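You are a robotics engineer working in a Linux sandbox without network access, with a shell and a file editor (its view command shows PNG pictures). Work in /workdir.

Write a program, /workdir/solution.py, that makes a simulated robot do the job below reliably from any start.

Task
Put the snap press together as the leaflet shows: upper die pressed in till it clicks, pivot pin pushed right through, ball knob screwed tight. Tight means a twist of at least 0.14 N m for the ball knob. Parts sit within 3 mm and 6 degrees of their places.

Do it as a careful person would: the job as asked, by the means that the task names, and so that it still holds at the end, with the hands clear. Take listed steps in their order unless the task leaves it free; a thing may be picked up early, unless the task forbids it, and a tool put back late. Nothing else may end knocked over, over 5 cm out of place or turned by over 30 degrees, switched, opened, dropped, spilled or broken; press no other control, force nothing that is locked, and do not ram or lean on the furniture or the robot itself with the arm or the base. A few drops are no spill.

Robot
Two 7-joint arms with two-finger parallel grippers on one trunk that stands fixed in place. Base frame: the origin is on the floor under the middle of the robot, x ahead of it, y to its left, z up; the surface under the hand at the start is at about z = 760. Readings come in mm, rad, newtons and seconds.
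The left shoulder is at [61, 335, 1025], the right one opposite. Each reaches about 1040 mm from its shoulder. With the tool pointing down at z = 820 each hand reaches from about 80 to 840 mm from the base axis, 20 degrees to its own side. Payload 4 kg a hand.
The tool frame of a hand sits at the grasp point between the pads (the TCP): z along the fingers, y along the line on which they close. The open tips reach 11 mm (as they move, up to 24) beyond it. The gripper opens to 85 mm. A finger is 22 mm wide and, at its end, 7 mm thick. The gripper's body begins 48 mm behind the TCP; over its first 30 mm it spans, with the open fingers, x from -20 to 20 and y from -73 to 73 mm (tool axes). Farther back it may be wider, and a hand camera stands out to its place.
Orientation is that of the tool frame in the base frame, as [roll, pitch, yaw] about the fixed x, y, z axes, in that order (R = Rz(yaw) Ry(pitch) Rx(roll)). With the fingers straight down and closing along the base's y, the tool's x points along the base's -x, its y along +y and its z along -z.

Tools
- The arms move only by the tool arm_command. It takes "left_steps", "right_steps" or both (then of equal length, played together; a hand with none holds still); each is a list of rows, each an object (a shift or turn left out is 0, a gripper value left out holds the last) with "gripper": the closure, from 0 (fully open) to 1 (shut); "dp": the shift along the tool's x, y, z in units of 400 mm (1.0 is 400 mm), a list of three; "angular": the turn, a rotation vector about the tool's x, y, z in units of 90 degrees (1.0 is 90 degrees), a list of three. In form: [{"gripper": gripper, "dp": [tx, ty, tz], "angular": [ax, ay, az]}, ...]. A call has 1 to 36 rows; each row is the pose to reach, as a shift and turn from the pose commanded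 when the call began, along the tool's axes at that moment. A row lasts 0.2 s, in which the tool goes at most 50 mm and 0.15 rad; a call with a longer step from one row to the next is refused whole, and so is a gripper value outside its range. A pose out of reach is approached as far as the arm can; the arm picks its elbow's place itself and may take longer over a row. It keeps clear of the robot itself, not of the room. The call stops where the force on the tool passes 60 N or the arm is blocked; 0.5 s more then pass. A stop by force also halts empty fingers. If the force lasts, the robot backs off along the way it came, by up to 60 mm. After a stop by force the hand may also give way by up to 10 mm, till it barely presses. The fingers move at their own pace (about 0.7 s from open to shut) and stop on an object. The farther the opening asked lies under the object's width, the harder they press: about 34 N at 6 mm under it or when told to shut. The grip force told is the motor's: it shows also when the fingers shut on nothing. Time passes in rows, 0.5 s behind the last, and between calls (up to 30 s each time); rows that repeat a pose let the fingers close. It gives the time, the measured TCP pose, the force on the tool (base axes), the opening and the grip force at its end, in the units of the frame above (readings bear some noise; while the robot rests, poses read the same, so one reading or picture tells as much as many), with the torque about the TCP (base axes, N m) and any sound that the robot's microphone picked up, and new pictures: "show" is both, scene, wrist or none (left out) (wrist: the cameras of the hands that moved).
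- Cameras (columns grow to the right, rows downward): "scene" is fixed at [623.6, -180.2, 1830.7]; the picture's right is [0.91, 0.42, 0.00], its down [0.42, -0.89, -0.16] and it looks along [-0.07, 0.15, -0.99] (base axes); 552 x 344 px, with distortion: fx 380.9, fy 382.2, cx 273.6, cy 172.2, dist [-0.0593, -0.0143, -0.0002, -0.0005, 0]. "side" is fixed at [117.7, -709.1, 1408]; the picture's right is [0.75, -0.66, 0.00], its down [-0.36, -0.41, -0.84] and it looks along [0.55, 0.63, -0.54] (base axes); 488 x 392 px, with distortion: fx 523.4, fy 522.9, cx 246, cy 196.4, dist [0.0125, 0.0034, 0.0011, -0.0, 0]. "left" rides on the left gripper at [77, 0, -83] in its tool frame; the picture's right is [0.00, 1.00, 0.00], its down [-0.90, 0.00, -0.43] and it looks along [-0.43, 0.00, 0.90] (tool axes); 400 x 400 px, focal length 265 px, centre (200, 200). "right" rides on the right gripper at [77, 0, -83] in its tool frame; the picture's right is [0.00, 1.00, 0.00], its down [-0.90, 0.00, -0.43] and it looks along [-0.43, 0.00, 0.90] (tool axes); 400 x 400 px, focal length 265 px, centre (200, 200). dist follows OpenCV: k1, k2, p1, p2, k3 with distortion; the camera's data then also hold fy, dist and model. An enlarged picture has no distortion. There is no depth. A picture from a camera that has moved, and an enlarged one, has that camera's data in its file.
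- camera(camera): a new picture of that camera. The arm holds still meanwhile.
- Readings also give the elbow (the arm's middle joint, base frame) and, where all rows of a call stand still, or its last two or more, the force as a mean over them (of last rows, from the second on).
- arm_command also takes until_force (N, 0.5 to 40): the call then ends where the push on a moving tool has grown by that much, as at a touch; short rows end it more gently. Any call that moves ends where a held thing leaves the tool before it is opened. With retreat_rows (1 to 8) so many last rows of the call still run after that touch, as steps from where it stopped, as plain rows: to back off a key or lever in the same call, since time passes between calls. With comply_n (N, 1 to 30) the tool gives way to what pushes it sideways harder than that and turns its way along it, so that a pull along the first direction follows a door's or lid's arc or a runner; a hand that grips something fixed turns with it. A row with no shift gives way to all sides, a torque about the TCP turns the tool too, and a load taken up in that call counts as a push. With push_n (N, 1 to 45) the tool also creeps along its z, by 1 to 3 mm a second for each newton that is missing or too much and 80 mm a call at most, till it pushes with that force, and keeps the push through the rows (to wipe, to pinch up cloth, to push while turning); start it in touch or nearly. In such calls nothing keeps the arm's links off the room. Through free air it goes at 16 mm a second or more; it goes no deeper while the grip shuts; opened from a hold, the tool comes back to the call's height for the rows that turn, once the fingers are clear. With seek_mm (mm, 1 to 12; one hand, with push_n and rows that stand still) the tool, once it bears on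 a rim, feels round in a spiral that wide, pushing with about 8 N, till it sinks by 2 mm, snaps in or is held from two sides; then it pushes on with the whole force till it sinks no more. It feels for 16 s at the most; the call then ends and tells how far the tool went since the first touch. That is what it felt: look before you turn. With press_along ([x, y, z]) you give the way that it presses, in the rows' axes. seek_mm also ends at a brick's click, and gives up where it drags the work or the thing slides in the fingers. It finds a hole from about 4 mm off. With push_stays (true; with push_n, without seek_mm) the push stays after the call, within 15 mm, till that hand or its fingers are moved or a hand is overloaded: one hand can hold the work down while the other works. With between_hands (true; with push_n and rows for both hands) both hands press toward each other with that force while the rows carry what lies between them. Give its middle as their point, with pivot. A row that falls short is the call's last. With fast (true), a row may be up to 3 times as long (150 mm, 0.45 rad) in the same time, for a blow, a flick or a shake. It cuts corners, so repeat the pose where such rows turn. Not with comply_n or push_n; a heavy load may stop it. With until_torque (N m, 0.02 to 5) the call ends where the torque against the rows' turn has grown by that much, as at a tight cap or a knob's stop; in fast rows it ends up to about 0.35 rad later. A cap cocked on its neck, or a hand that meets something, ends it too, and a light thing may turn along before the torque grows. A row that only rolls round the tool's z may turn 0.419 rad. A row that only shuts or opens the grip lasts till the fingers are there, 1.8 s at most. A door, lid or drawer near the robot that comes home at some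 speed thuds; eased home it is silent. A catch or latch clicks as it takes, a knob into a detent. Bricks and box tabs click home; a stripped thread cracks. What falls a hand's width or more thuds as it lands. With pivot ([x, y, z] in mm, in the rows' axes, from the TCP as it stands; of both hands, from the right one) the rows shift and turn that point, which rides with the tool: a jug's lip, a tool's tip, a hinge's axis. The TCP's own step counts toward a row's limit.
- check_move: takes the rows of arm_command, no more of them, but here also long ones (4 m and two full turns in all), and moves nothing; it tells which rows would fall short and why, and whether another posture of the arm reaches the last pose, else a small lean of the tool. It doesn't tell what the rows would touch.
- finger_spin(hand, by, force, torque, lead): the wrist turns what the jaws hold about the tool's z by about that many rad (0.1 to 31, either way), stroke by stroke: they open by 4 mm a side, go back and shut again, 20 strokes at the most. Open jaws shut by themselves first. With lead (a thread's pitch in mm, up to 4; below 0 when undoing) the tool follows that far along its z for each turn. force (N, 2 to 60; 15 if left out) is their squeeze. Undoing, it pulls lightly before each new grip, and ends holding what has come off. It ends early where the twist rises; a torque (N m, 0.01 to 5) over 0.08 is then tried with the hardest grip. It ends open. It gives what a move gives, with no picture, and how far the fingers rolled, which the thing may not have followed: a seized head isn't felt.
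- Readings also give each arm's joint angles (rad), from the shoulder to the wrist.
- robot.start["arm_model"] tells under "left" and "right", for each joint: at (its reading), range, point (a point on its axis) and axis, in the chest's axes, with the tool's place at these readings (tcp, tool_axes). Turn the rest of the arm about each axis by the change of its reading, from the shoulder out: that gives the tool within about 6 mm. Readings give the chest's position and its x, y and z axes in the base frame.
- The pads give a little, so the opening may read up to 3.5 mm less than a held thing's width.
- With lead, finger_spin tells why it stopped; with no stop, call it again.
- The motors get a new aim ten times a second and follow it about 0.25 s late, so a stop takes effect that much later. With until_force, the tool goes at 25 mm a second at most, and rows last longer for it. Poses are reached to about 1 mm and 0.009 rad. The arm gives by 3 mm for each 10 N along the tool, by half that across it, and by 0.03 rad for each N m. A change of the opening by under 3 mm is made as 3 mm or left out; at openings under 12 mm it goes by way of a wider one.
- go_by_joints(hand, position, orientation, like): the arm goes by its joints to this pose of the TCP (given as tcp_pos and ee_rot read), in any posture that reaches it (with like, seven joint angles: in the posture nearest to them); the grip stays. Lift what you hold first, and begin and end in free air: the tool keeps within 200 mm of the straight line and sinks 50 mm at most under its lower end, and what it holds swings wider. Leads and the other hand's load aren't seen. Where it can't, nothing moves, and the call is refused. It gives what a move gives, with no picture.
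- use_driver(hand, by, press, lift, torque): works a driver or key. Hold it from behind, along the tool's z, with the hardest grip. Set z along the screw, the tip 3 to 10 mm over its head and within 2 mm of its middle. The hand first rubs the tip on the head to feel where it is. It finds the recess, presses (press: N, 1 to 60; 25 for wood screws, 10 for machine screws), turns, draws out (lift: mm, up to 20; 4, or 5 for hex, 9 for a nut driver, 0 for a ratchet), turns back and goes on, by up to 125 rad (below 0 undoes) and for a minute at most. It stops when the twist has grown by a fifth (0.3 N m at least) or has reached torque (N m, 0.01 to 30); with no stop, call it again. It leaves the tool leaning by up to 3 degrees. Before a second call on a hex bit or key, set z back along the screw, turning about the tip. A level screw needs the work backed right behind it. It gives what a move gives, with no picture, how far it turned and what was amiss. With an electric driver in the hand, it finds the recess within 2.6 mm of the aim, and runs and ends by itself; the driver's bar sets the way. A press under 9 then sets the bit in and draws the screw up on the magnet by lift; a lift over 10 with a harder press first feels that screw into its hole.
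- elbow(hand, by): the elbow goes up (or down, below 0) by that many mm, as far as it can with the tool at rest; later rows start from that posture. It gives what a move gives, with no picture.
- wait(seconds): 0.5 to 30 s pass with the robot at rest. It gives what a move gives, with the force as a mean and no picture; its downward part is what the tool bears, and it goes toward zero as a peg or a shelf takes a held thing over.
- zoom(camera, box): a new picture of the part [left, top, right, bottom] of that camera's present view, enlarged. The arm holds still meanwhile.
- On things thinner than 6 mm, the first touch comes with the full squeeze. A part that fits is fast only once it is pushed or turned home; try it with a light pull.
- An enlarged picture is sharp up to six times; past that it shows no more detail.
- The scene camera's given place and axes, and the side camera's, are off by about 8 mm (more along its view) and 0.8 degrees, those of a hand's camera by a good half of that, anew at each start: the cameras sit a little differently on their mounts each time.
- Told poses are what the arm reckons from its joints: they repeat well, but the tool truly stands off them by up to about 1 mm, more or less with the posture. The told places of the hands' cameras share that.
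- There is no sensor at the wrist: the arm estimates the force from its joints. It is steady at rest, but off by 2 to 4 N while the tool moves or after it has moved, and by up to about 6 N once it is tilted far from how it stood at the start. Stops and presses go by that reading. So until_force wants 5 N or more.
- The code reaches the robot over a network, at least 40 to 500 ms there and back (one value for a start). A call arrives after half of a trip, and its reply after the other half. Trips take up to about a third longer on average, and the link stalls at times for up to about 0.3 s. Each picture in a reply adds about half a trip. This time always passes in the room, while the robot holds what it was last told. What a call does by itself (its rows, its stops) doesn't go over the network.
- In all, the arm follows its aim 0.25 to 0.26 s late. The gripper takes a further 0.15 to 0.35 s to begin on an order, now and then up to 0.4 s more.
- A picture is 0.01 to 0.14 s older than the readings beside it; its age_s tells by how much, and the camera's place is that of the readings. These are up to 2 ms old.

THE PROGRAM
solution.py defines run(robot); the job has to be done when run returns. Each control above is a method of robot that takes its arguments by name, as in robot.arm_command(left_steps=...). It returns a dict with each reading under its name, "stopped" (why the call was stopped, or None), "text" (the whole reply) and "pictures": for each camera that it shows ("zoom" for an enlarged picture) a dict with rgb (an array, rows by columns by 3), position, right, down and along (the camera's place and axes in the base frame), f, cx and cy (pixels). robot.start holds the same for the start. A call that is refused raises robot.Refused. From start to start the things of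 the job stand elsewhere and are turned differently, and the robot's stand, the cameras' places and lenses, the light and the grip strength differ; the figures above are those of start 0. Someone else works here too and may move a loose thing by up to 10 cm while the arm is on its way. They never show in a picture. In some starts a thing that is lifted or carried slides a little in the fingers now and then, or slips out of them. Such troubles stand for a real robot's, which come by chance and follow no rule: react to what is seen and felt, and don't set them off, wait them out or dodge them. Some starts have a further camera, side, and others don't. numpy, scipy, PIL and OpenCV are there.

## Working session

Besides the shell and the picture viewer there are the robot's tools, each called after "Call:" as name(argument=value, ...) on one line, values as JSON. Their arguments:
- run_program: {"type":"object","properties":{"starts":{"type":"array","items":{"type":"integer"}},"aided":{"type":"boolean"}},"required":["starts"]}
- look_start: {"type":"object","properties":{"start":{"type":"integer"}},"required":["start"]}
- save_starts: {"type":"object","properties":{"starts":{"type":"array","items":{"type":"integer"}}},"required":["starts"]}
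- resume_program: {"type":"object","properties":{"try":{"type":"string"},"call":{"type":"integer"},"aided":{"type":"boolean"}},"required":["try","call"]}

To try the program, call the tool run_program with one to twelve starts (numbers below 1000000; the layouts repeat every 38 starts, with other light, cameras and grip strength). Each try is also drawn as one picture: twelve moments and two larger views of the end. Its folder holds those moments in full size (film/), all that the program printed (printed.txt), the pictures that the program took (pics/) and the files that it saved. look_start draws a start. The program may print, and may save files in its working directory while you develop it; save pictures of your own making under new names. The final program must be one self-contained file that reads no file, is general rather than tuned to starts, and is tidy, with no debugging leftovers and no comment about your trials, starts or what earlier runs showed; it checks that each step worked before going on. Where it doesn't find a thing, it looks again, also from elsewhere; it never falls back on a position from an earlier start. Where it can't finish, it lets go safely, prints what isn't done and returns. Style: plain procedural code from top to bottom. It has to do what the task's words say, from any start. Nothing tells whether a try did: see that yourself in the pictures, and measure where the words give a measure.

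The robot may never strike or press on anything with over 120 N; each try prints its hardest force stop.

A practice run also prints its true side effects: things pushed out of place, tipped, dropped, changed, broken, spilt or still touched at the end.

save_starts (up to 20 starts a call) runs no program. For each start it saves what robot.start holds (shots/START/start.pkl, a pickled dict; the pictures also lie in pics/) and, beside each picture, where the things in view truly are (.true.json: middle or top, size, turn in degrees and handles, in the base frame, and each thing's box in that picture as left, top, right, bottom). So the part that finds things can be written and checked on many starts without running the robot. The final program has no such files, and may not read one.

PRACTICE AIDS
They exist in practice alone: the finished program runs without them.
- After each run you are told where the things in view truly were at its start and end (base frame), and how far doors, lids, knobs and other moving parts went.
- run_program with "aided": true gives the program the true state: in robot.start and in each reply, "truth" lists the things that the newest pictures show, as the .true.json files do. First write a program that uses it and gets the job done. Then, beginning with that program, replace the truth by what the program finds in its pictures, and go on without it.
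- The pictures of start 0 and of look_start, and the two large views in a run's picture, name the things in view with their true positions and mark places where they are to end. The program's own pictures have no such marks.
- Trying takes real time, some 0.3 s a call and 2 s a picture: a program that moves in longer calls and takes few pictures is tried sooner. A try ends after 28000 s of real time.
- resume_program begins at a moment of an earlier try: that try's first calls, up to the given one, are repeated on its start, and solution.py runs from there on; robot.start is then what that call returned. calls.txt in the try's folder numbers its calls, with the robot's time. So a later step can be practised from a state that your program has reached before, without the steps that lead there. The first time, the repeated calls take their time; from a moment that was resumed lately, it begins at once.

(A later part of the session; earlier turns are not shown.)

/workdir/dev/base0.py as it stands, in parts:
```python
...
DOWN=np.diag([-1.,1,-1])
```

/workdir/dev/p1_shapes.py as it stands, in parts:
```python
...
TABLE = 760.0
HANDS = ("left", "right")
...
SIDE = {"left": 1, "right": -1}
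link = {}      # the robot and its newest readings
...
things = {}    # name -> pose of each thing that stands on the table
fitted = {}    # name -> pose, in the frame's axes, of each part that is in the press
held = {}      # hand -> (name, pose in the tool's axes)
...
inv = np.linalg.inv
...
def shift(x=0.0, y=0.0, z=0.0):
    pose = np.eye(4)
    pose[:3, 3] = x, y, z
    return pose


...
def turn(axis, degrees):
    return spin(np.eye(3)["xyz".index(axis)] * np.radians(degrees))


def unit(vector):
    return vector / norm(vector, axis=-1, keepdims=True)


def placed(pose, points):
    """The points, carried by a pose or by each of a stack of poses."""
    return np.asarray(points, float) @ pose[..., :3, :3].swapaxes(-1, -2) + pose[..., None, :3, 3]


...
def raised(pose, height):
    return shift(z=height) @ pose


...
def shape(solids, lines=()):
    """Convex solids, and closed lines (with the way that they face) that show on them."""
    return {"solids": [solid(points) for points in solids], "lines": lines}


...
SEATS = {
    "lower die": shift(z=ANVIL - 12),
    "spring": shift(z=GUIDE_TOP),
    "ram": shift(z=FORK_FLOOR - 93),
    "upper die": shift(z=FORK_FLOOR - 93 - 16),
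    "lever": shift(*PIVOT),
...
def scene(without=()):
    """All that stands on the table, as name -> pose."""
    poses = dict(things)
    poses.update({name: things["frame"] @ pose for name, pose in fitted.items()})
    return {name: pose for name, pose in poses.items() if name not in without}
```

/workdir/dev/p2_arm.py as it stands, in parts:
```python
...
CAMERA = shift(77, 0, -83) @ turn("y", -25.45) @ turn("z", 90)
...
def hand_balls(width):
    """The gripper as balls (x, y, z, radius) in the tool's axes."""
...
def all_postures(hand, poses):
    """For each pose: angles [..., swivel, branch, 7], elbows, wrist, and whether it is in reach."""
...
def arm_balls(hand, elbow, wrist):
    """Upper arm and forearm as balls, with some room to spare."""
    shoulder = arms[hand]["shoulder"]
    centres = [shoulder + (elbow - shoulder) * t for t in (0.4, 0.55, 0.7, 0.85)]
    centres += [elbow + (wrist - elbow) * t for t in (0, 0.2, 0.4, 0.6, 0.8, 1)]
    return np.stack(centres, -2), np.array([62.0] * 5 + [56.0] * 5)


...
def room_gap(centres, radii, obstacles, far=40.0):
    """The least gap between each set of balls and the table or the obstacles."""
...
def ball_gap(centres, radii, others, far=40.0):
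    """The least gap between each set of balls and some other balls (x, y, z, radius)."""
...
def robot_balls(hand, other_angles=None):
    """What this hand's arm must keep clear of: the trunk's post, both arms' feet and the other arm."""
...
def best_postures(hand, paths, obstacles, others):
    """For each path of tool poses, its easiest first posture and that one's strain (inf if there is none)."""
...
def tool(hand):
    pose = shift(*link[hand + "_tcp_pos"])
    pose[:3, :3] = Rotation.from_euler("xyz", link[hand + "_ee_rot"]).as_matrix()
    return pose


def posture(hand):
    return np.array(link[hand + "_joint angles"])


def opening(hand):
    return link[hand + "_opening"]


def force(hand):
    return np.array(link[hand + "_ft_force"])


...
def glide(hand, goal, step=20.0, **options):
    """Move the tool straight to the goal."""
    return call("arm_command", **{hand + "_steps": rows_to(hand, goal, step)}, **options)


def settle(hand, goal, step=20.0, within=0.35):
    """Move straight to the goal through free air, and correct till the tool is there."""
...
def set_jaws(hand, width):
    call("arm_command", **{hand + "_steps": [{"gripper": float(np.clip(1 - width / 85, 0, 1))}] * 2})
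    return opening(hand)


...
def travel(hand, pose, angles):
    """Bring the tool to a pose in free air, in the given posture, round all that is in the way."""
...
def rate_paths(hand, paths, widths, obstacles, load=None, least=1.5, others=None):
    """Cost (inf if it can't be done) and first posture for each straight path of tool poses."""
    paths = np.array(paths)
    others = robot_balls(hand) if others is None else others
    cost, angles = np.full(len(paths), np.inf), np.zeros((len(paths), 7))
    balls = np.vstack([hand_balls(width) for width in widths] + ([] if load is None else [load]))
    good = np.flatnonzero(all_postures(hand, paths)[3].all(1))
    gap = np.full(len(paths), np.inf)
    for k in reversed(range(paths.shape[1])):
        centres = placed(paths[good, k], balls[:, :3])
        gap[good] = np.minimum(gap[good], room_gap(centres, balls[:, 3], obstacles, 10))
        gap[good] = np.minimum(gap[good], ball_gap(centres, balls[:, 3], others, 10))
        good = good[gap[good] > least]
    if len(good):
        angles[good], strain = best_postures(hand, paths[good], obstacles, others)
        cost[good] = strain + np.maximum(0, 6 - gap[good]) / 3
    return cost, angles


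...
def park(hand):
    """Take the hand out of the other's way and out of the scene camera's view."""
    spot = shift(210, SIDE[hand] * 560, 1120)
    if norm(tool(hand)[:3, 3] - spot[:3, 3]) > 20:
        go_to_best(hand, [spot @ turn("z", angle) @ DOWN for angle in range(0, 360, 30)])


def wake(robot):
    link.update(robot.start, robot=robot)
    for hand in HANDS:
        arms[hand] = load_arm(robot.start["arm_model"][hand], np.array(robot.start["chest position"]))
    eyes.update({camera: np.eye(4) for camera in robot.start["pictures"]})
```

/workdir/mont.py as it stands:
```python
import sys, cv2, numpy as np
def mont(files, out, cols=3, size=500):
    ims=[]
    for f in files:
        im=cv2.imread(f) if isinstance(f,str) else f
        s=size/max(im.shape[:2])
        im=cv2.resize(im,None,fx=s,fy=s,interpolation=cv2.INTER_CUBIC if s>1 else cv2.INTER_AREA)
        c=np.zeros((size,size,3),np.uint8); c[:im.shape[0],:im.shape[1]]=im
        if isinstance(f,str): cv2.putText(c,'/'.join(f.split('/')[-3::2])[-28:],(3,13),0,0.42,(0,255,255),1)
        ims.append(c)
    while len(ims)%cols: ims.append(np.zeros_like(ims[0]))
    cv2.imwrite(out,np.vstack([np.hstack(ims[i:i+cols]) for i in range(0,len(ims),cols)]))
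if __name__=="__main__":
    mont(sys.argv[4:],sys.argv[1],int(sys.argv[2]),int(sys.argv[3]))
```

View /workdir/start0/pics/000_scene.png

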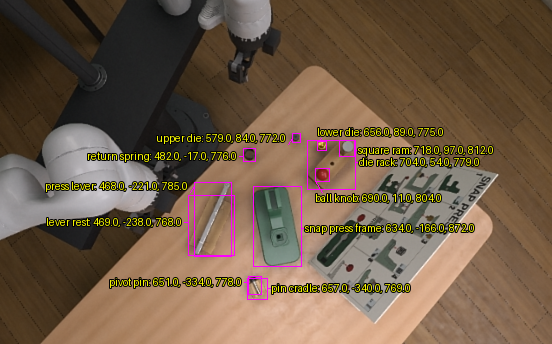

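View /workdir/start0/pics/000_side.png

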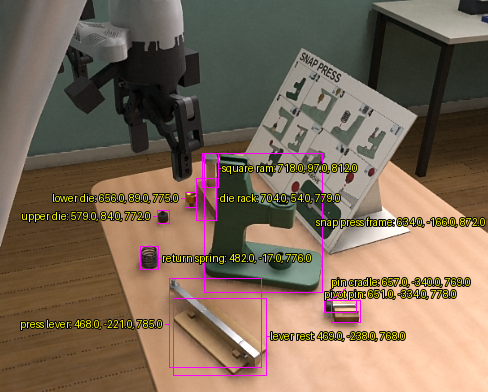

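```bash
cd /workdir; python3 - <<'E'
import json,glob
for s in range(20):
    fs=glob.glob(f'shots/{s}/pics/*.true.json')
    T={}
    for f in fs:
        for t in json.load(open(f))['things']: T[t['name']]=t
    print(s,' | '.join(f"{k.split()[-1] if 'die' not in k or 'rack' in k else k[:3]} {int(t['centre'][0])},{int(t['centre'][1])},{int(t['centre'][2])} y{int(t['yaw'])}" +(f" t{t['tilt']}" if 'lever' in k and t['tilt'] else '') for k,t in sorted(T.items())))
E
ls pics; cat dev/t1.py
```

```text
0 knob 690,11,804 y-108 | rack 704,54,779 y-108 | rest 469,-238,768 y-88 | low 656,89,775 y101 | cradle 657,-340,769 y-131 | pin 651,-334,778 y-131 | lever 468,-221,785 y-88 | spring 482,-17,776 y-118 | frame 634,-166,872 y126 | ram 718,97,812 y-108 | upp 579,84,772 y-133
1 knob 566,256,804 y-57 | rack 541,294,779 y-57 | rest 659,-172,768 y-40 | low 541,294,786 y-57 | pin 775,-4,778 y-73 | lever 618,-180,785 y-51 | spring 482,198,776 y164 | frame 573,75,872 y-40 | ram 516,332,812 y-57 | upp 420,130,772 y-81
2 knob 703,259,804 y-100 | rest 448,-176,768 y-103 | low 711,303,786 y-100 | cradle 584,-167,769 y-109 | pin 577,-164,778 y-109 | lever 451,-32,779 y-99 t6 | spring 528,209,776 y43 | frame 597,15,872 y107 | ram 719,348,812 y-100 | upp 565,336,772 y-134
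3 knob 754,154,804 y-86 | rest 459,-217,768 y-130 | low 751,199,786 y-86 | cradle 625,-181,769 y-85 | pin 616,-181,778 y-85 | lever 447,-216,785 y62 | spring 481,-12,776 y-38 | frame 587,18,872 y-94 | ram 748,244,812 y-86 | upp 634,217,772 y-78
4 knob 749,65,804 y-85 | rest 473,-272,768 y-108 | low 745,110,786 y-85 | cradle 637,-313,769 y-121 | pin 630,-308,778 y-121 | lever 447,-150,768 y62 t90 | spring 581,198,776 y115 | frame 630,-119,872 y-84 | ram 741,155,812 y-85 | upp 667,184,772 y-86
5 knob 687,99,804 y-108 | rack 701,141,779 y-108 | rest 423,-222,768 y-108 | low 701,141,786 y-108 | cradle 691,-196,769 y-103 | pin 683,-194,778 y-103 | lever 509,-146,768 y-88 t90 | spring 564,84,776 y24 | frame 627,-74,872 y171 | ram 715,184,812 y-108 | upp 569,205,772 y-109
6 knob 639,110,804 y-96 | rack 644,155,779 y-96 | rest 373,-272,768 y-108 | low 644,155,786 y-96 | pin 486,-335,778 y-99 | lever 483,27,777 y-141 | spring 630,-23,776 y169 | frame 554,-156,872 y-178 | ram 649,200,812 y-96 | upp 466,194,772 y-90
7 knob 711,83,804 y-92 | rack 712,128,779 y-92 | rest 445,-268,768 y-84 | low 712,128,786 y-92 | cradle 620,-337,769 y-140 | pin 615,-330,778 y-140 | lever 443,-251,785 y-84 | spring 446,-52,776 y-68 | frame 615,-107,872 y-48 | ram 713,173,812 y-92 | upp 617,199,772 y-101
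8 knob 692,171,804 y-81 | rack 684,215,779 y-81 | rest 423,-172,768 y-108 | low 684,215,786 y-81 | cradle 667,-236,769 y-116 | pin 659,-232,778 y-116 | lever 414,-289,777 y48 | spring 493,-51,776 y-95 | frame 630,-2,872 y-116 | ram 677,259,812 y-81 | upp 587,218,772 y-78
9 knob 750,143,804 y-102 | rest 502,-178,768 y-93 | low 759,187,786 y-102 | pin 735,-211,778 y-126 | lever 503,-161,785 y-93 | spring 646,308,776 y154 | frame 655,28,872 y176 | ram 769,231,812 y-102 | upp 567,195,772 y-139
10 knob 682,146,804 y-105 | rack 694,189,779 y-105 | rest 430,-209,768 y-108 | low 694,189,786 y-105 | pin 665,-216,778 y-126 | lever 444,-267,785 y72 | spring 573,314,776 y41 | frame 641,-29,872 y101 | ram 705,233,812 y-105 | upp 554,155,772 y-88
11 
12 knob 608,120,804 y-55 | rack 582,157,779 y-55 | rest 598,-212,768 y-63 | low 582,157,786 y-55 | pin 741,-92,778 y-66 | lever 763,-239,777 y47 | spring 535,-103,776 y145 | frame 670,8,872 y42 | ram 556,194,812 y-55 | upp 394,213,772 y-28
13 knob 756,113,804 y-94 | rack 760,158,779 y-94 | rest 473,-222,768 y-108 | low 760,158,786 y-94 | cradle 709,-273,769 y-69 | pin 701,-276,778 y-69 | lever 405,-191,768 y64 t90 | spring 586,178,776 y46 | frame 676,-90,872 y-87 | ram 763,203,812 y-94 | upp 642,71,772 y-127
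14 knob 626,95,804 y-101 | rack 635,139,779 y-101 | rest 373,-272,768 y-108 | low 635,139,786 y-101 | cradle 495,-294,769 y-107 | pin 487,-291,778 y-107 | lever 294,-350,777 y80 | spring 393,-90,776 y43 | frame 571,-111,872 y53 | leaflet 850,2,893 y-105 | ram 643,183,812 y-101 | upp 617,34,772 y-109
15 knob 537,230,804 y-44 | rack 505,261,779 y-44 | rest 633,-239,768 y-41 | low 505,261,786 y-44 | pin 805,-98,778 y-51 | lever 626,-198,785 y131 | spring 540,-28,776 y-115 | frame 648,39,872 y-54 | leaflet 738,303,893 y-56 | ram 473,293,812 y-44 | upp 387,136,772 y-80
16 knob 732,220,804 y-89 | rack 731,265,779 y-89 | rest 461,-220,768 y-112 | low 731,265,786 y-89 | cradle 512,-89,769 y-106 | pin 504,-86,778 y-106 | lever 467,-238,785 y125 | spring 533,20,776 y76 | frame 663,-32,872 y72 | ram 730,310,812 y-89 | upp 622,184,772 y-85
17 knob 740,61,804 y-108 | rest 506,-327,768 y-93 | low 707,134,775 y-86 | cradle 596,-328,769 y-109 | pin 588,-325,778 y-109 | lever 509,-289,785 y90 | spring 554,84,776 y39 | frame 668,-139,872 y30 | ram 768,147,812 y-108 | upp 632,120,772 y-109
18 knob 652,58,804 y-101 | rack 660,102,779 y-101 | rest 403,-305,768 y-106 | low 660,102,786 y-101 | cradle 524,-261,769 y-88 | pin 515,-261,778 y-88 | lever 329,-284,768 y-99 t90 | spring 553,241,776 y-139 | frame 509,-96,872 y-91 | ram 669,146,812 y-101 | upp 579,92,772 y-140
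19 knob 669,102,804 y-90 | rack 669,147,779 y-90 | rest 404,-318,768 y-81 | low 620,153,775 y167 | cradle 575,-328,769 y-70 | pin 566,-330,778 y-70 | lever 401,-302,785 y-81 | spring 513,-191,776 y-62 | frame 467,-26,872 y-83 | ram 668,192,812 y-90 | upp 506,178,772 y-115
m.png
m2.png
import pickle,time,types
for f in ('p1_shapes','p2_arm'): exec(open(f'/workdir/dev/{f}.py').read())
np.set_printoptions(precision=2,suppress=True,linewidth=170)
st=pickle.load(open('/workdir/shots/0/start.pkl','rb'))
wake(types.SimpleNamespace(start=st))
pic=st['pictures']['left']; print((tool('left')@CAMERA)[:3].T, pic['right'],pic['down'],pic['position'])
print([len(p['normals']) for s in SHAPES.values() for p in s['solids']], len(hand_balls(30)), {n:len(part_balls(n,np.eye(4))) for n in SHAPES})
for h in HANDS:
    T=shift(500,SIDE[h]*100,900)@turn('z',30)@turn('y',150)
    a,e,w,ok=all_postures(h,T[None]); F=forward(arms[h],a.reshape(-1,7))[0]
    print(norm(F[:,:3,3]-T[:3,3],axis=1).max(), abs(F[:,:3,:3]-T[:3,:3]).max())
    print(best_postures(h,T[None,None],{},robot_balls(h)))
```

```bash
cd /workdir; for d in runs/*; do echo $d $(ls $d) $(ls $d/pics | grep png | wc -l); done; ls runs/002_start0/pics runs/004_start0/pics | grep png | tr '\n' ' '
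```

```text
runs/002_start0 calls.txt film film.png pics printed.txt solution.py 17
runs/004_start0 calls.txt film film.png pics printed.txt solution.py 21
runs/005_start0 calls.txt film film.png pics printed.txt solution.py 4
runs/006_start0 calls.txt film film.png pics printed.txt solution.py 4
runs/007_start0 calls.txt film film.png pics pics.pkl printed.txt solution.py 18
runs/008_start0 calls.txt film film.png pics pics.pkl printed.txt solution.py 60
runs/009_start0 calls.txt film film.png pics pics.pkl printed.txt solution.py 20
000_left.png 000_right.png 000_scene.png 000_side.png 001_zoom.png 002_zoom.png 003_zoom.png 004_zoom.png 005_zoom.png 006_zoom.png 007_zoom.png 008_zoom.png 009_zoom.png 010_zoom.png 011_zoom.png 012_zoom.png 013_zoom.png 000_left.png 000_right.png 000_scene.png 000_side.png 005_right.png 006_zoom.png 007_zoom.png 008_zoom.png 009_zoom.png 010_zoom.png 011_zoom.png 012_zoom.png 013_zoom.png 014_zoom.png 015_zoom.png 016_zoom.png 017_zoom.png 018_zoom.png 019_zoom.png 020_zoom.png 021_zoom.png 
```

```bash
cd /workdir; python3 mont.py pics/m.png 6 260 runs/002_start0/pics/0*zoom.png runs/004_start0/pics/0*zoom.png
```

```text
(no output)
```

View /workdir/pics/m.png

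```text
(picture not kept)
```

```bash
cd /workdir; cat > dev/x0.py <<'E'

# ---- experiment helpers (aided)
import pickle, time
np.set_printoptions(precision=2, suppress=True, linewidth=170)
PICS = []
TRUTH = {}
NAMES = {"snap press frame": "frame", "lower die": "lower die", "return spring": "spring", "square ram": "ram", "press lever": "lever",
         "pivot pin": "pin", "upper die": "upper die", "ball knob": "knob", "die rack": "rack", "pin cradle": "cradle"}
_call = call
def call(control, **arguments):
    t = time.time()
    reply = _call(control, **arguments)
    for th in reply.get("truth") or []: TRUTH[th["name"]] = th
    link["n"] = link.get("n", 0) + 1
    if reply["stopped"]: print("   [%d] stopped:" % link["n"], control, reply["stopped"])
    extra = [l for l in reply["text"].split("\n") if not l.startswith(("left_", "right_", "time_s", "chest", "truth")) and len(l) < 400 and l.strip()]
    if extra and control not in ("zoom", "camera") and link.get("talk"): print("   [%d]" % link["n"], control, extra)
    return reply
def true_pose(th):
    n = NAMES[th["name"]]; c = th["centre"]; P = shift(c[0], c[1], th["foot_top_z"][0]) @ turn("z", th["yaw"])
    if n == "frame": P = P @ shift(x=-30)
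    if n == "lever": P = P @ shift(87.5, 0, 11)
    if n == "pin": P = shift(*c) @ turn("z", th["yaw"]) @ turn("x", 90) @ shift(z=13)
    return P
def from_truth(robot):
    for th in robot.start["truth"]:
        TRUTH[th["name"]] = th
        if th["name"] in NAMES: things[NAMES[th["name"]]] = true_pose(th)
def show_truth(*names):
    call("camera", camera="scene")
    if "side" in eyes: call("camera", camera="side")
    for k, th in TRUTH.items():
        if any(n in k for n in names): print("   truth", k, th["centre"], th["yaw"], th["tilt"], th["foot_top_z"])
def snap(camera, P, half):
    pic = link["robot"].start["pictures"].get(camera) or call("camera", camera=camera)["pictures"][camera]
    if camera in HANDS: C = tool(camera) @ CAMERA
    else:
        C = shift(*pic["position"]); C[:3, :3] = np.array([pic["right"], pic["down"], pic["along"]]).T
    q = placed(inv(C), [P])[0]; H, W = pic["rgb"].shape[:2]
    u, v = np.array([pic["cx"], pic["cy"]]) + pic["f"] * q[:2] / q[2]; w = min(max(W / 12, pic["f"] * half / q[2]), W / 2); h = w * H / W
    u = np.clip(u, w, W - w); v = np.clip(v, h, H - h)
    p = call("zoom", camera=camera, box=[float(u - w), float(v - h), float(u + w), float(v + h)])["pictures"]["zoom"]
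    p["camera"] = camera; p["tools"] = {h: tool(h) for h in HANDS}; p["open"] = {h: opening(h) for h in HANDS}
    PICS.append(p); pickle.dump(PICS, open("pics.pkl", "wb"))
    return p
def slanted(az, el, h, d):
    return shift(z=h) @ turn("z", az) @ turn("y", 90 + el) @ turn("z", 180) @ shift(z=-d)
def best_path(hand, paths, widths, obstacles, load=None, least=1.5):
    t = time.time()
    cost, angles = rate_paths(hand, paths, widths, obstacles, load, least)
    i = int(np.argmin(cost)); print("   plan", hand, np.isfinite(cost).sum(), "of", len(cost), "best", i, cost[i], "t %.1f" % (time.time() - t))
    assert np.isfinite(cost[i])
    return paths[i], angles[i]
def rest(hand, s=1.0):
    r = call("wait", seconds=s); return force(hand)
def pick(hand, name, grasps, width, wide, up=50, back=50):
    paths = [[things[name] @ g @ shift(z=-back), things[name] @ g @ shift(z=-back / 2), things[name] @ g] for g in grasps]
    path, q = best_path(hand, paths, [wide, width], scene([name]))
    set_jaws(hand, wide)
    t = time.time(); print("   travel", travel(hand, path[0], q), "t %.1f" % (time.time() - t))
    settle(hand, path[-1])
    print("   grip", name, set_jaws(hand, 0), link[hand + "_finger_force"], force(hand))
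    held[hand] = (name, inv(tool(hand)) @ things.pop(name))
    f0 = rest(hand); settle(hand, raised(tool(hand), up), within=2); print("   lifted", opening(hand), f0, rest(hand))
def probe(hand, goal, f=8, step=1.5):
    r = glide(hand, goal, step, until_force=f)
    print("   probe left", (inv(things["frame"]) @ goal)[:3, 3] - (inv(things["frame"]) @ tool(hand))[:3, 3], "F", force(hand), r["stopped"])
    return r
E
cat > dev/x1.py <<'E'
def run(robot):
    wake(robot); from_truth(robot)
    things["leaflet"] = shift(910, -50, TABLE) @ turn("z", -108)
    D = {"x": 651.6, "y": -190.3, "yaw": 126}
    F = things["frame"]; print(F)
    for h in HANDS:
        t = time.time(); park(h); print("park", tool(h)[:3, 3], posture(h), time.time() - t)
    call("camera", camera="scene")
    link["talk"] = 1
    # lower die
    hand, name = "right", "lower die"
    pick(hand, name, [slanted(az, 28, 25, 16) for az in range(0, 360, 10)], 24, 44)
    G = inv(held[hand][1])
    seats = [F @ SEATS[name] @ turn("z", az) @ G for az in range(0, 360, 10)]
    paths = [[raised(s @ shift(z=0), 18) @ shift() for _ in range(1)] for s in seats]
    def out(s, d):
        v = s[:3, 2] * (1, 1, 0); return shift(*(-unit(v) * d)) @ s
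    paths = [[out(raised(s, 17), 70), out(raised(s, 17), 35), raised(s, 17), s] for s in seats]
    path, q = best_path(hand, paths, [24, 34], scene())
    print(travel(hand, path[0], q)); settle(hand, path[2]); settle(hand, raised(path[3], 14), within=0.2)
    snap(hand, F[:3, 3] + (0, 0, 50), 40); snap("side", F[:3, 3] + (0, 0, 80), 80)
    print(rest(hand)); probe(hand, raised(path[3], -2)); print(rest(hand))
    snap(hand, F[:3, 3] + (0, 0, 50), 40)
    set_jaws(hand, 40); held.pop(hand); fitted[name] = SEATS[name]
    settle(hand, out(tool(hand), 70), within=3)
    snap(hand, F[:3, 3] + (0, 0, 50), 40); show_truth("lower", "frame")
    # spring
    name = "spring"
    pick(hand, name, [slanted(az, 90, 22, 14) for az in range(0, 360, 15)], 31, 50)
    G = inv(held[hand][1])
    seats = [F @ SEATS[name] @ turn("z", az) @ G for az in range(0, 360, 15)]
    path, q = best_path(hand, [[raised(s, 60), raised(s, 30), s] for s in seats], [31, 44], scene())
    print(travel(hand, path[0], q)); settle(hand, raised(path[2], 7), within=0.2)
    snap(hand, F[:3, 3] + (0, 0, 165), 40)
    print(rest(hand)); probe(hand, raised(path[2], -3)); print(rest(hand))
    set_jaws(hand, 44); held.pop(hand); fitted[name] = SEATS[name]
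    settle(hand, raised(tool(hand), 60), within=3)
    snap(hand, F[:3, 3] + (0, 0, 165), 40); show_truth("spring", "frame")
    # ram
    name = "ram"
    gs = [slanted(az, el, 86, 14) for az in range(0, 360, 15) for el in (60,)]
    pick(hand, name, gs, 33, 50, up=45)
    G = inv(held[hand][1])
    seats = [F @ SEATS[name] @ turn("z", az) @ G for az in range(0, 360, 90)]
    path, q = best_path(hand, [[raised(s, 110), raised(s, 55), s] for s in seats], [33, 46], scene())
    print(travel(hand, path[0], q)); settle(hand, raised(path[2], 85), within=0.2)
    snap(hand, F[:3, 3] + (0, 0, 190), 60); snap("side", F[:3, 3] + (0, 0, 190), 80)
    print(rest(hand)); probe(hand, raised(path[2], 52), step=3); settle(hand, raised(path[2], 52), within=0.2); probe(hand, raised(path[2], -3)); print(rest(hand))
    snap("side", F[:3, 3] + (0, 0, 160), 80)
    set_jaws(hand, 46); held.pop(hand); fitted[name] = SEATS[name]
    settle(hand, raised(tool(hand), 60), within=3)
    snap("side", F[:3, 3] + (0, 0, 160), 80); show_truth("spring", "frame", "ram")
E
python3 -c "
import pickle;D=pickle.load(open('dev/D.pkl','rb'));print(D['x'],D['y'],D['yaw']/2)"
cat > dev/mk.sh <<'E'
#!/bin/bash
cd /workdir/dev; cat "$@" > ../solution.py
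E
chmod +x dev/mk.sh; dev/mk.sh p1_shapes.py p2_arm.py x0.py x1.py; python3 -c "
import pickle;s=pickle.load(open('shots/0/start.pkl','rb'));print(s.keys()); print({k:v for k,v in s['pictures']['scene'].items() if k!='rgb'})"
```

```text
650.9602505516006 -191.5020714609991 125.83549486310922
dict_keys(['stopped', 'text', 'time_s', 'left_tcp_pos', 'left_ee_rot', 'left_ft_force', 'left_wrist_torque', 'left_opening', 'left_finger_force', 'left_joint angles', 'left_elbow', 'right_tcp_pos', 'right_ee_rot', 'right_ft_force', 'right_wrist_torque', 'right_opening', 'right_finger_force', 'right_joint angles', 'right_elbow', 'chest position', 'chest axes', 'pictures', 'arm_model'])
{'position': array([ 623.6, -180.2, 1830.7]), 'right': array([0.9062, 0.4228, 0.    ]), 'down': array([ 0.4171, -0.8939, -0.1641]), 'along': array([-0.0694,  0.1487, -0.9864]), 'f': 380.9, 'cx': 273.6, 'cy': 172.2, 'fy': 382.2, 'dist': array([-0.0593, -0.0143, -0.0002, -0.0005,  0.    ]), 'model': 'radial', 'age_s': 0.029}
```

Call:
run_program(starts=[0], aided=true)

```text
start 0: the program crashed; ended at 29 s after 16 calls; force stops 0; side effects: press lower is still touched; picture: runs/010_start0/film.png
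truly, at the start (base frame, mm): snap press frame middle [634.0, -166.0, 872.0], turned 126.0 degrees; lower die middle [656.0, 89.0, 775.0], turned 101.0 degrees; return spring middle [482.0, -17.0, 776.0], turned -118.0 degrees; square ram middle [718.0, 97.0, 812.0], turned -108.0 degrees; press lever middle [468.0, -221.0, 785.0], turned -88.0 degrees; pivot pin middle [651.0, -334.0, 778.0], turned -131.0 degrees; upper die middle [579.0, 84.0, 772.0], turned -133.0 degrees; ball knob middle [690.0, 11.0, 804.0], turned -108.0 degrees; lever rest middle [469.0, -238.0, 768.0], turned -88.0 degrees; die rack middle [704.0, 54.0, 779.0], turned -108.0 degrees; pin cradle middle [657.0, -340.0, 769.0], turned -131.0 degrees
truly, at the end (base frame, mm): snap press frame middle [634.0, -166.0, 872.0], turned 126.0 degrees; lower die middle [656.0, 90.0, 826.0], turned 101.0 degrees; return spring middle [482.0, -17.0, 776.0], turned -118.0 degrees; square ram middle [718.0, 97.0, 812.0], turned -108.0 degrees; press lever middle [468.0, -221.0, 785.0], turned -88.0 degrees; pivot pin middle [651.0, -334.0, 778.0], turned -131.0 degrees; upper die middle [579.0, 84.0, 772.0], turned -133.0 degrees; ball knob middle [690.0, 11.0, 804.0], turned -108.0 degrees; die rack middle [704.0, 54.0, 779.0], turned -108.0 degrees; snap press leaflet middle [910.0, -50.0, 893.0], turned -108.0 degrees; lever rest middle [469.0, -238.0, 768.0], turned -88.0 degrees; pin cradle middle [657.0, -340.0, 769.0], turned -131.0 degrees
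[[  -0.59   -0.81    0.    651.63]
 [   0.81   -0.59    0.   -190.27]
 [   0.      0.      1.    760.  ]
 [   0.      0.      0.      1.  ]]
park [ 445.9  111.  1102.1] [ 0.21  0.35 -0.46  1.29  0.15  1.54  2.49] 0.0033435821533203125
park [ 406.2 -216.8 1097.6] [-0.67  0.47 -1.51  1.53  0.47  1.57  2.31] 0.002496480941772461
   plan right 8 of 36 best 24 0.027479127322419895 t 0.0
   [2] arm_command ["right joints allow a turn about the tool's z of: [5.76, -1.222]"]
   travel True t 12.1
   [8] arm_command ["right joints allow a turn about the tool's z of: [0.698, -5.236]"]
   [9] arm_command ["right joints allow a turn about the tool's z of: [0.698, -5.236]"]
   [10] arm_command ["right joints allow a turn about the tool's z of: [0.698, -5.236]"]
   [11] arm_command ["right joints allow a turn about the tool's z of: [0.698, -5.236]"]
   [12] arm_command ["right joints allow a turn about the tool's z of: [0.698, -5.236]"]
   [13] arm_command ["right joints allow a turn about the tool's z of: [0.698, -5.236]"]
   grip lower die 24.0 34.0 [-0.3  0.9 -2.6]
   [15] arm_command ["right joints allow a turn about the tool's z of: [0.698, -5.236]"]
   lifted 24.0 [-0.7  1.  -2.5] [-0.8  0.4 -4.4]
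   plan right 0 of 36 best 0 inf t 0.0
Traceback (most recent call last):
  File "solution.py", line 626, in run
    path, q = best_path(hand, paths, [24, 34], scene())
              ~~~~~~~~~^^^^^^^^^^^^^^^^^^^^^^^^^^^^^^^^
  File "solution.py", line 591, in best_path
    assert np.isfinite(cost[i])
           ~~~~~~~~~~~^^^^^^^^^
AssertionError
```

```bash
cd /workdir; cat runs/010_start0/calls.txt | cut -c1-250; cat > dev/t1.py <<'E'
import pickle,time,types,json
for f in ('p1_shapes','p2_arm','x0'): exec(open(f'/workdir/dev/{f}.py').read())
st=pickle.load(open('/workdir/shots/0/start.pkl','rb')); st['truth']=json.load(open('/workdir/shots/0/pics/000_scene.true.json'))['things']
r=types.SimpleNamespace(start=st); wake(r); from_truth(r)
print(arms['left']['range'].T, arms['left']['shoulder'],arms['left']['lengths'])
for hand in HANDS:
    spot = shift(210, SIDE[hand] * 560, 1120)
    P=np.array([spot @ turn("z", angle) @ DOWN for angle in range(0, 360, 30)])
    a,e,w,ok=all_postures(hand,P); print(ok, a[0,:,0], e[0])
    c,rr=arm_balls(hand,e,w); print(ball_gap(c,rr,robot_balls(hand))[0])
F=things['frame']; hand='right'; name='lower die'
for az in range(0,360,30):
    s=F@SEATS[name]@slanted(az,28,25,16); b=np.r_[hand_balls(24),hand_balls(34)]
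    P=np.array([raised(s,17),s])
    print(az, room_gap(placed(P,b[:,:3]),b[:,3],scene([name])), ball_gap(placed(P,b[:,:3]),b[:,3],robot_balls(hand)), all_postures(hand,P)[3], best_postures(hand,P[None],scene(),robot_balls(hand))[1])
E
python3 dev/t1.py
```

```text
1 0.1 s camera
2 1.5 s arm_command
3 5.4 s go_by_joints
4 8.9 s go_by_joints
5 12.5 s go_by_joints
6 16.2 s go_by_joints
7 19.3 s go_by_joints
8 20.5 s arm_command
9 21.2 s arm_command
10 22.0 s arm_command
11 22.8 s arm_command
12 23.6 s arm_command
13 25.0 s arm_command
14 26.6 s wait
15 27.8 s arm_command
16 29.4 s wait
[[-3.05 -2.2  -3.05  0.03 -3.05 -2.04 -3.05]
 [ 3.05  2.2   3.05  2.53  3.05  2.04  3.05]] [  59.87  335.51 1024.7 ] [420.76 314.37 309.5 ]
[ True  True  True  True  True  True  True  True  True  True  True  True] [[ 0.54  0.42  2.09  1.72 -0.37  1.64 -1.58]
 [ 0.91  0.23  2.17  1.72 -0.19  1.56 -1.86]
 [ 2.16  0.1   3.14  1.72  0.    1.53 -2.16]
 [-3.03  0.19 -2.26  1.72  0.14  1.54 -2.38]
 [-2.66  0.33 -2.1   1.72  0.28  1.59 -2.6 ]
 [-2.44  0.47 -2.1   1.72  0.41  1.67 -2.81]
 [-2.27  0.61 -2.16  1.72  0.51  1.77 -3.02]
 [-2.06  0.79 -2.27  1.72  0.62  1.93  3.01]] [[ 208.14  246.36 1408.25]
 [ 119.34  259.03 1434.15]
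 [  35.41  298.93 1443.15]
 [ -18.2   343.95 1438.07]
 [ -59.67  398.56 1423.16]
 [ -86.2   459.06 1399.45]
 [ -95.96  521.31 1368.55]
 [ -81.94  599.73 1319.86]]
[40. 40. 40. 40. 40. 40. 40. 40.]
[ True  True  True  True  True  True  True  True  True  True  True  True] [[ 0.54  0.42  2.09  1.72 -0.37  1.64 -1.58]
 [ 0.91  0.23  2.17  1.72 -0.19  1.56 -1.86]
 [ 2.16  0.1   3.14  1.72  0.    1.53 -2.16]
 [-3.03  0.19 -2.26  1.72  0.14  1.54 -2.38]
 [-2.65  0.33 -2.1   1.72  0.28  1.59 -2.6 ]
 [-2.44  0.47 -2.1   1.72  0.41  1.67 -2.81]
 [-2.27  0.61 -2.15  1.72  0.51  1.77 -3.01]
 [-2.06  0.79 -2.27  1.72  0.62  1.93  3.01]] [[ 208.3  -246.44 1408.26]
 [ 119.53 -259.05 1434.17]
 [  35.62 -298.89 1443.17]
 [ -17.99 -343.85 1438.08]
 [ -59.49 -398.41 1423.17]
 [ -86.04 -458.85 1399.46]
 [ -95.85 -521.06 1368.56]
 [ -81.89 -599.44 1319.86]]
[40. 40. 40. 40. 40. 40. 40. 40.]
0 [13.87  0.94] [40. 40.] [False False] [inf]
30 [14.24  0.94] [40. 40.] [False False] [inf]
60 [14.24  0.94] [40. 40.] [False False] [inf]
90 [13.87  0.94] [40. 40.] [False False] [inf]
120 [-7.91 -7.8 ] [40. 40.] [False False] [inf]
150 [-19.33 -19.33] [40. 40.] [ True  True] [2.13]
180 [-37.8 -37.8] [40. 40.] [ True  True] [0.09]
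210 [-19.33 -19.33] [40. 40.] [ True  True] [0.03]
240 [-7.91 -7.8 ] [40. 40.] [ True  True] [0.93]
270 [13.87  0.94] [40. 40.] [ True  True] [0.56]
300 [14.24  0.94] [40. 40.] [ True  True] [0.09]
330 [14.24  0.94] [40. 40.] [ True  True] [0.03]
```

```bash
cd /workdir; python3 - <<'E'
s=open('dev/p2_arm.py').read()
s=s.replace("obstacles, 10))","obstacles, least + 6))").replace("others, 10))","others, least + 6))")
s=s.replace("shift(210, SIDE[hand] * 560, 1120)","shift(340, SIDE[hand] * 480, 1140)")
open('dev/p2_arm.py','w').write(s)
s=open('dev/x0.py').read()
s=s.replace('"chest", "truth"))','"chest", "truth", "left joints", "right joints"))')
open('dev/x0.py','w').write(s)
s=open('dev/x1.py').read()
s=s.replace("slanted(az, 28, 25, 16)","slanted(az, 28, 27, 16)")
s=s.replace('''    D = {"x": 651.6, "y": -190.3, "yaw": 126}\n''','''    things["frame"] = shift(651.2, -190.9, TABLE) @ turn("z", 125.85)\n''')
open('dev/x1.py','w').write(s)
E
dev/mk.sh p1_shapes.py p2_arm.py x0.py x1.py
```

```text
(no output)
```

Call:
run_program(starts=[0], aided=true)

```text
start 0: the program crashed; ended at 143 s after 98 calls; force stops 0; side effects: press ram is still touched; picture: runs/011_start0/film.png
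truly, at the start (base frame, mm): snap press frame middle [634.0, -166.0, 872.0], turned 126.0 degrees; lower die middle [656.0, 89.0, 775.0], turned 101.0 degrees; return spring middle [482.0, -17.0, 776.0], turned -118.0 degrees; square ram middle [718.0, 97.0, 812.0], turned -108.0 degrees; press lever middle [468.0, -221.0, 785.0], turned -88.0 degrees; pivot pin middle [651.0, -334.0, 778.0], turned -131.0 degrees; upper die middle [579.0, 84.0, 772.0], turned -133.0 degrees; ball knob middle [690.0, 11.0, 804.0], turned -108.0 degrees; lever rest middle [469.0, -238.0, 768.0], turned -88.0 degrees; die rack middle [704.0, 54.0, 779.0], turned -108.0 degrees; pin cradle middle [657.0, -340.0, 769.0], turned -131.0 degrees
truly, at the end (base frame, mm): snap press frame middle [634.0, -166.0, 872.0], turned 126.0 degrees; lower die middle [652.0, -190.0, 801.0], turned -157.0 degrees; return spring middle [484.0, -88.0, 776.0], turned -121.0 degrees; square ram middle [718.0, 96.0, 857.0], turned -108.0 degrees; press lever middle [468.0, -221.0, 785.0], turned -88.0 degrees; pivot pin middle [651.0, -334.0, 778.0], turned -131.0 degrees; upper die middle [579.0, 84.0, 772.0], turned -133.0 degrees; ball knob middle [690.0, 11.0, 804.0], turned -109.0 degrees; die rack middle [704.0, 53.0, 779.0], turned -109.0 degrees; snap press leaflet middle [910.0, -50.0, 893.0], turned -108.0 degrees; lever rest middle [469.0, -238.0, 768.0], turned -88.0 degrees
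[[  -0.59   -0.81    0.    651.2 ]
 [   0.81   -0.59    0.   -190.9 ]
 [   0.      0.      1.    760.  ]
 [   0.      0.      0.      1.  ]]
park [ 339.2  479.9 1140.5] [-0.5   0.01  0.    1.55 -0.    1.58  2.59] 2.387028217315674
park [ 340.4 -479.9 1140.5] [-1.73  0.17 -1.43  1.52  0.17  1.6   2.4 ] 3.11470627784729
   plan right 8 of 36 best 24 0.02747917091504174 t 0.0
   travel True t 11.1
   grip lower die 23.6 34.2 [-2.6  0.8 -3.4]
   lifted 23.6 [-2.5  0.9 -3.3] [-2.   0.1 -2.4]
   plan right 8 of 36 best 8 1.0962905216174015 t 0.0
True
[-0.3  1.1 -2.4]
   probe left [-0.    0.21 -0.8 ] F [-2.8  0.  -0.2] None
[-2.5  0.2 -0.3]
   truth snap press frame [634.0, -166.0, 872.0] 126.0 0 [760.0, 983.0]
   truth lower die [652.0, -190.0, 801.0] -157.0 0 [785.0, 816.0]
   plan right 24 of 24 best 2 0.04000582673866019 t 0.0
   travel True t 11.2
   grip spring 0.0 24.1 [-1.1  0.2  0. ]
   lifted 0.0 [-1.3  0.1  0. ] [-1.2 -1.6  0.6]
   plan right 24 of 24 best 6 0.11312168818823934 t 0.0
True
[-1.1 -1.2  1.4]
   probe left [0.29 0.34 1.  ] F [-0.5 -0.7 -0.4] None
[-0.2 -1.  -0.2]
   truth snap press frame [634.0, -166.0, 872.0] 126.0 0 [760.0, 983.0]
   truth return spring [484.0, -88.0, 776.0] -121.0 0 [760.0, 792.0]
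   plan right 8 of 24 best 12 0.0344254078218568 t 0.0
   travel True t 8.9
   grip ram 32.8 33.7 [-0.3  1.6 -1. ]
   lifted 32.8 [-0.1  1.3 -1.2] [-0.8 -0.7 -2.4]
   plan right 0 of 4 best 0 inf t 0.0
Traceback (most recent call last):
  File "solution.py", line 652, in run
    path, q = best_path(hand, [[raised(s, 110), raised(s, 55), s] for s in seats], [33, 46], scene())
              ~~~~~~~~~^^^^^^^^^^^^^^^^^^^^^^^^^^^^^^^^^^^^^^^^^^^^^^^^^^^^^^^^^^^^^^^^^^^^^^^^^^^^^^
  File "solution.py", line 591, in best_path
    assert np.isfinite(cost[i])
           ~~~~~~~~~~~^^^^^^^^^
AssertionError
```

```bash
cd /workdir; ls runs/011_start0/pics | grep png | tr '\n' ' '; python3 mont.py pics/m.png 3 480 runs/011_start0/pics/*zoom.png
```

```text
000_left.png 000_right.png 000_scene.png 000_side.png 006_scene.png 053_zoom.png 054_zoom.png 059_zoom.png 062_zoom.png 063_scene.png 064_side.png 094_zoom.png 101_zoom.png 102_scene.png 103_side.png 
```

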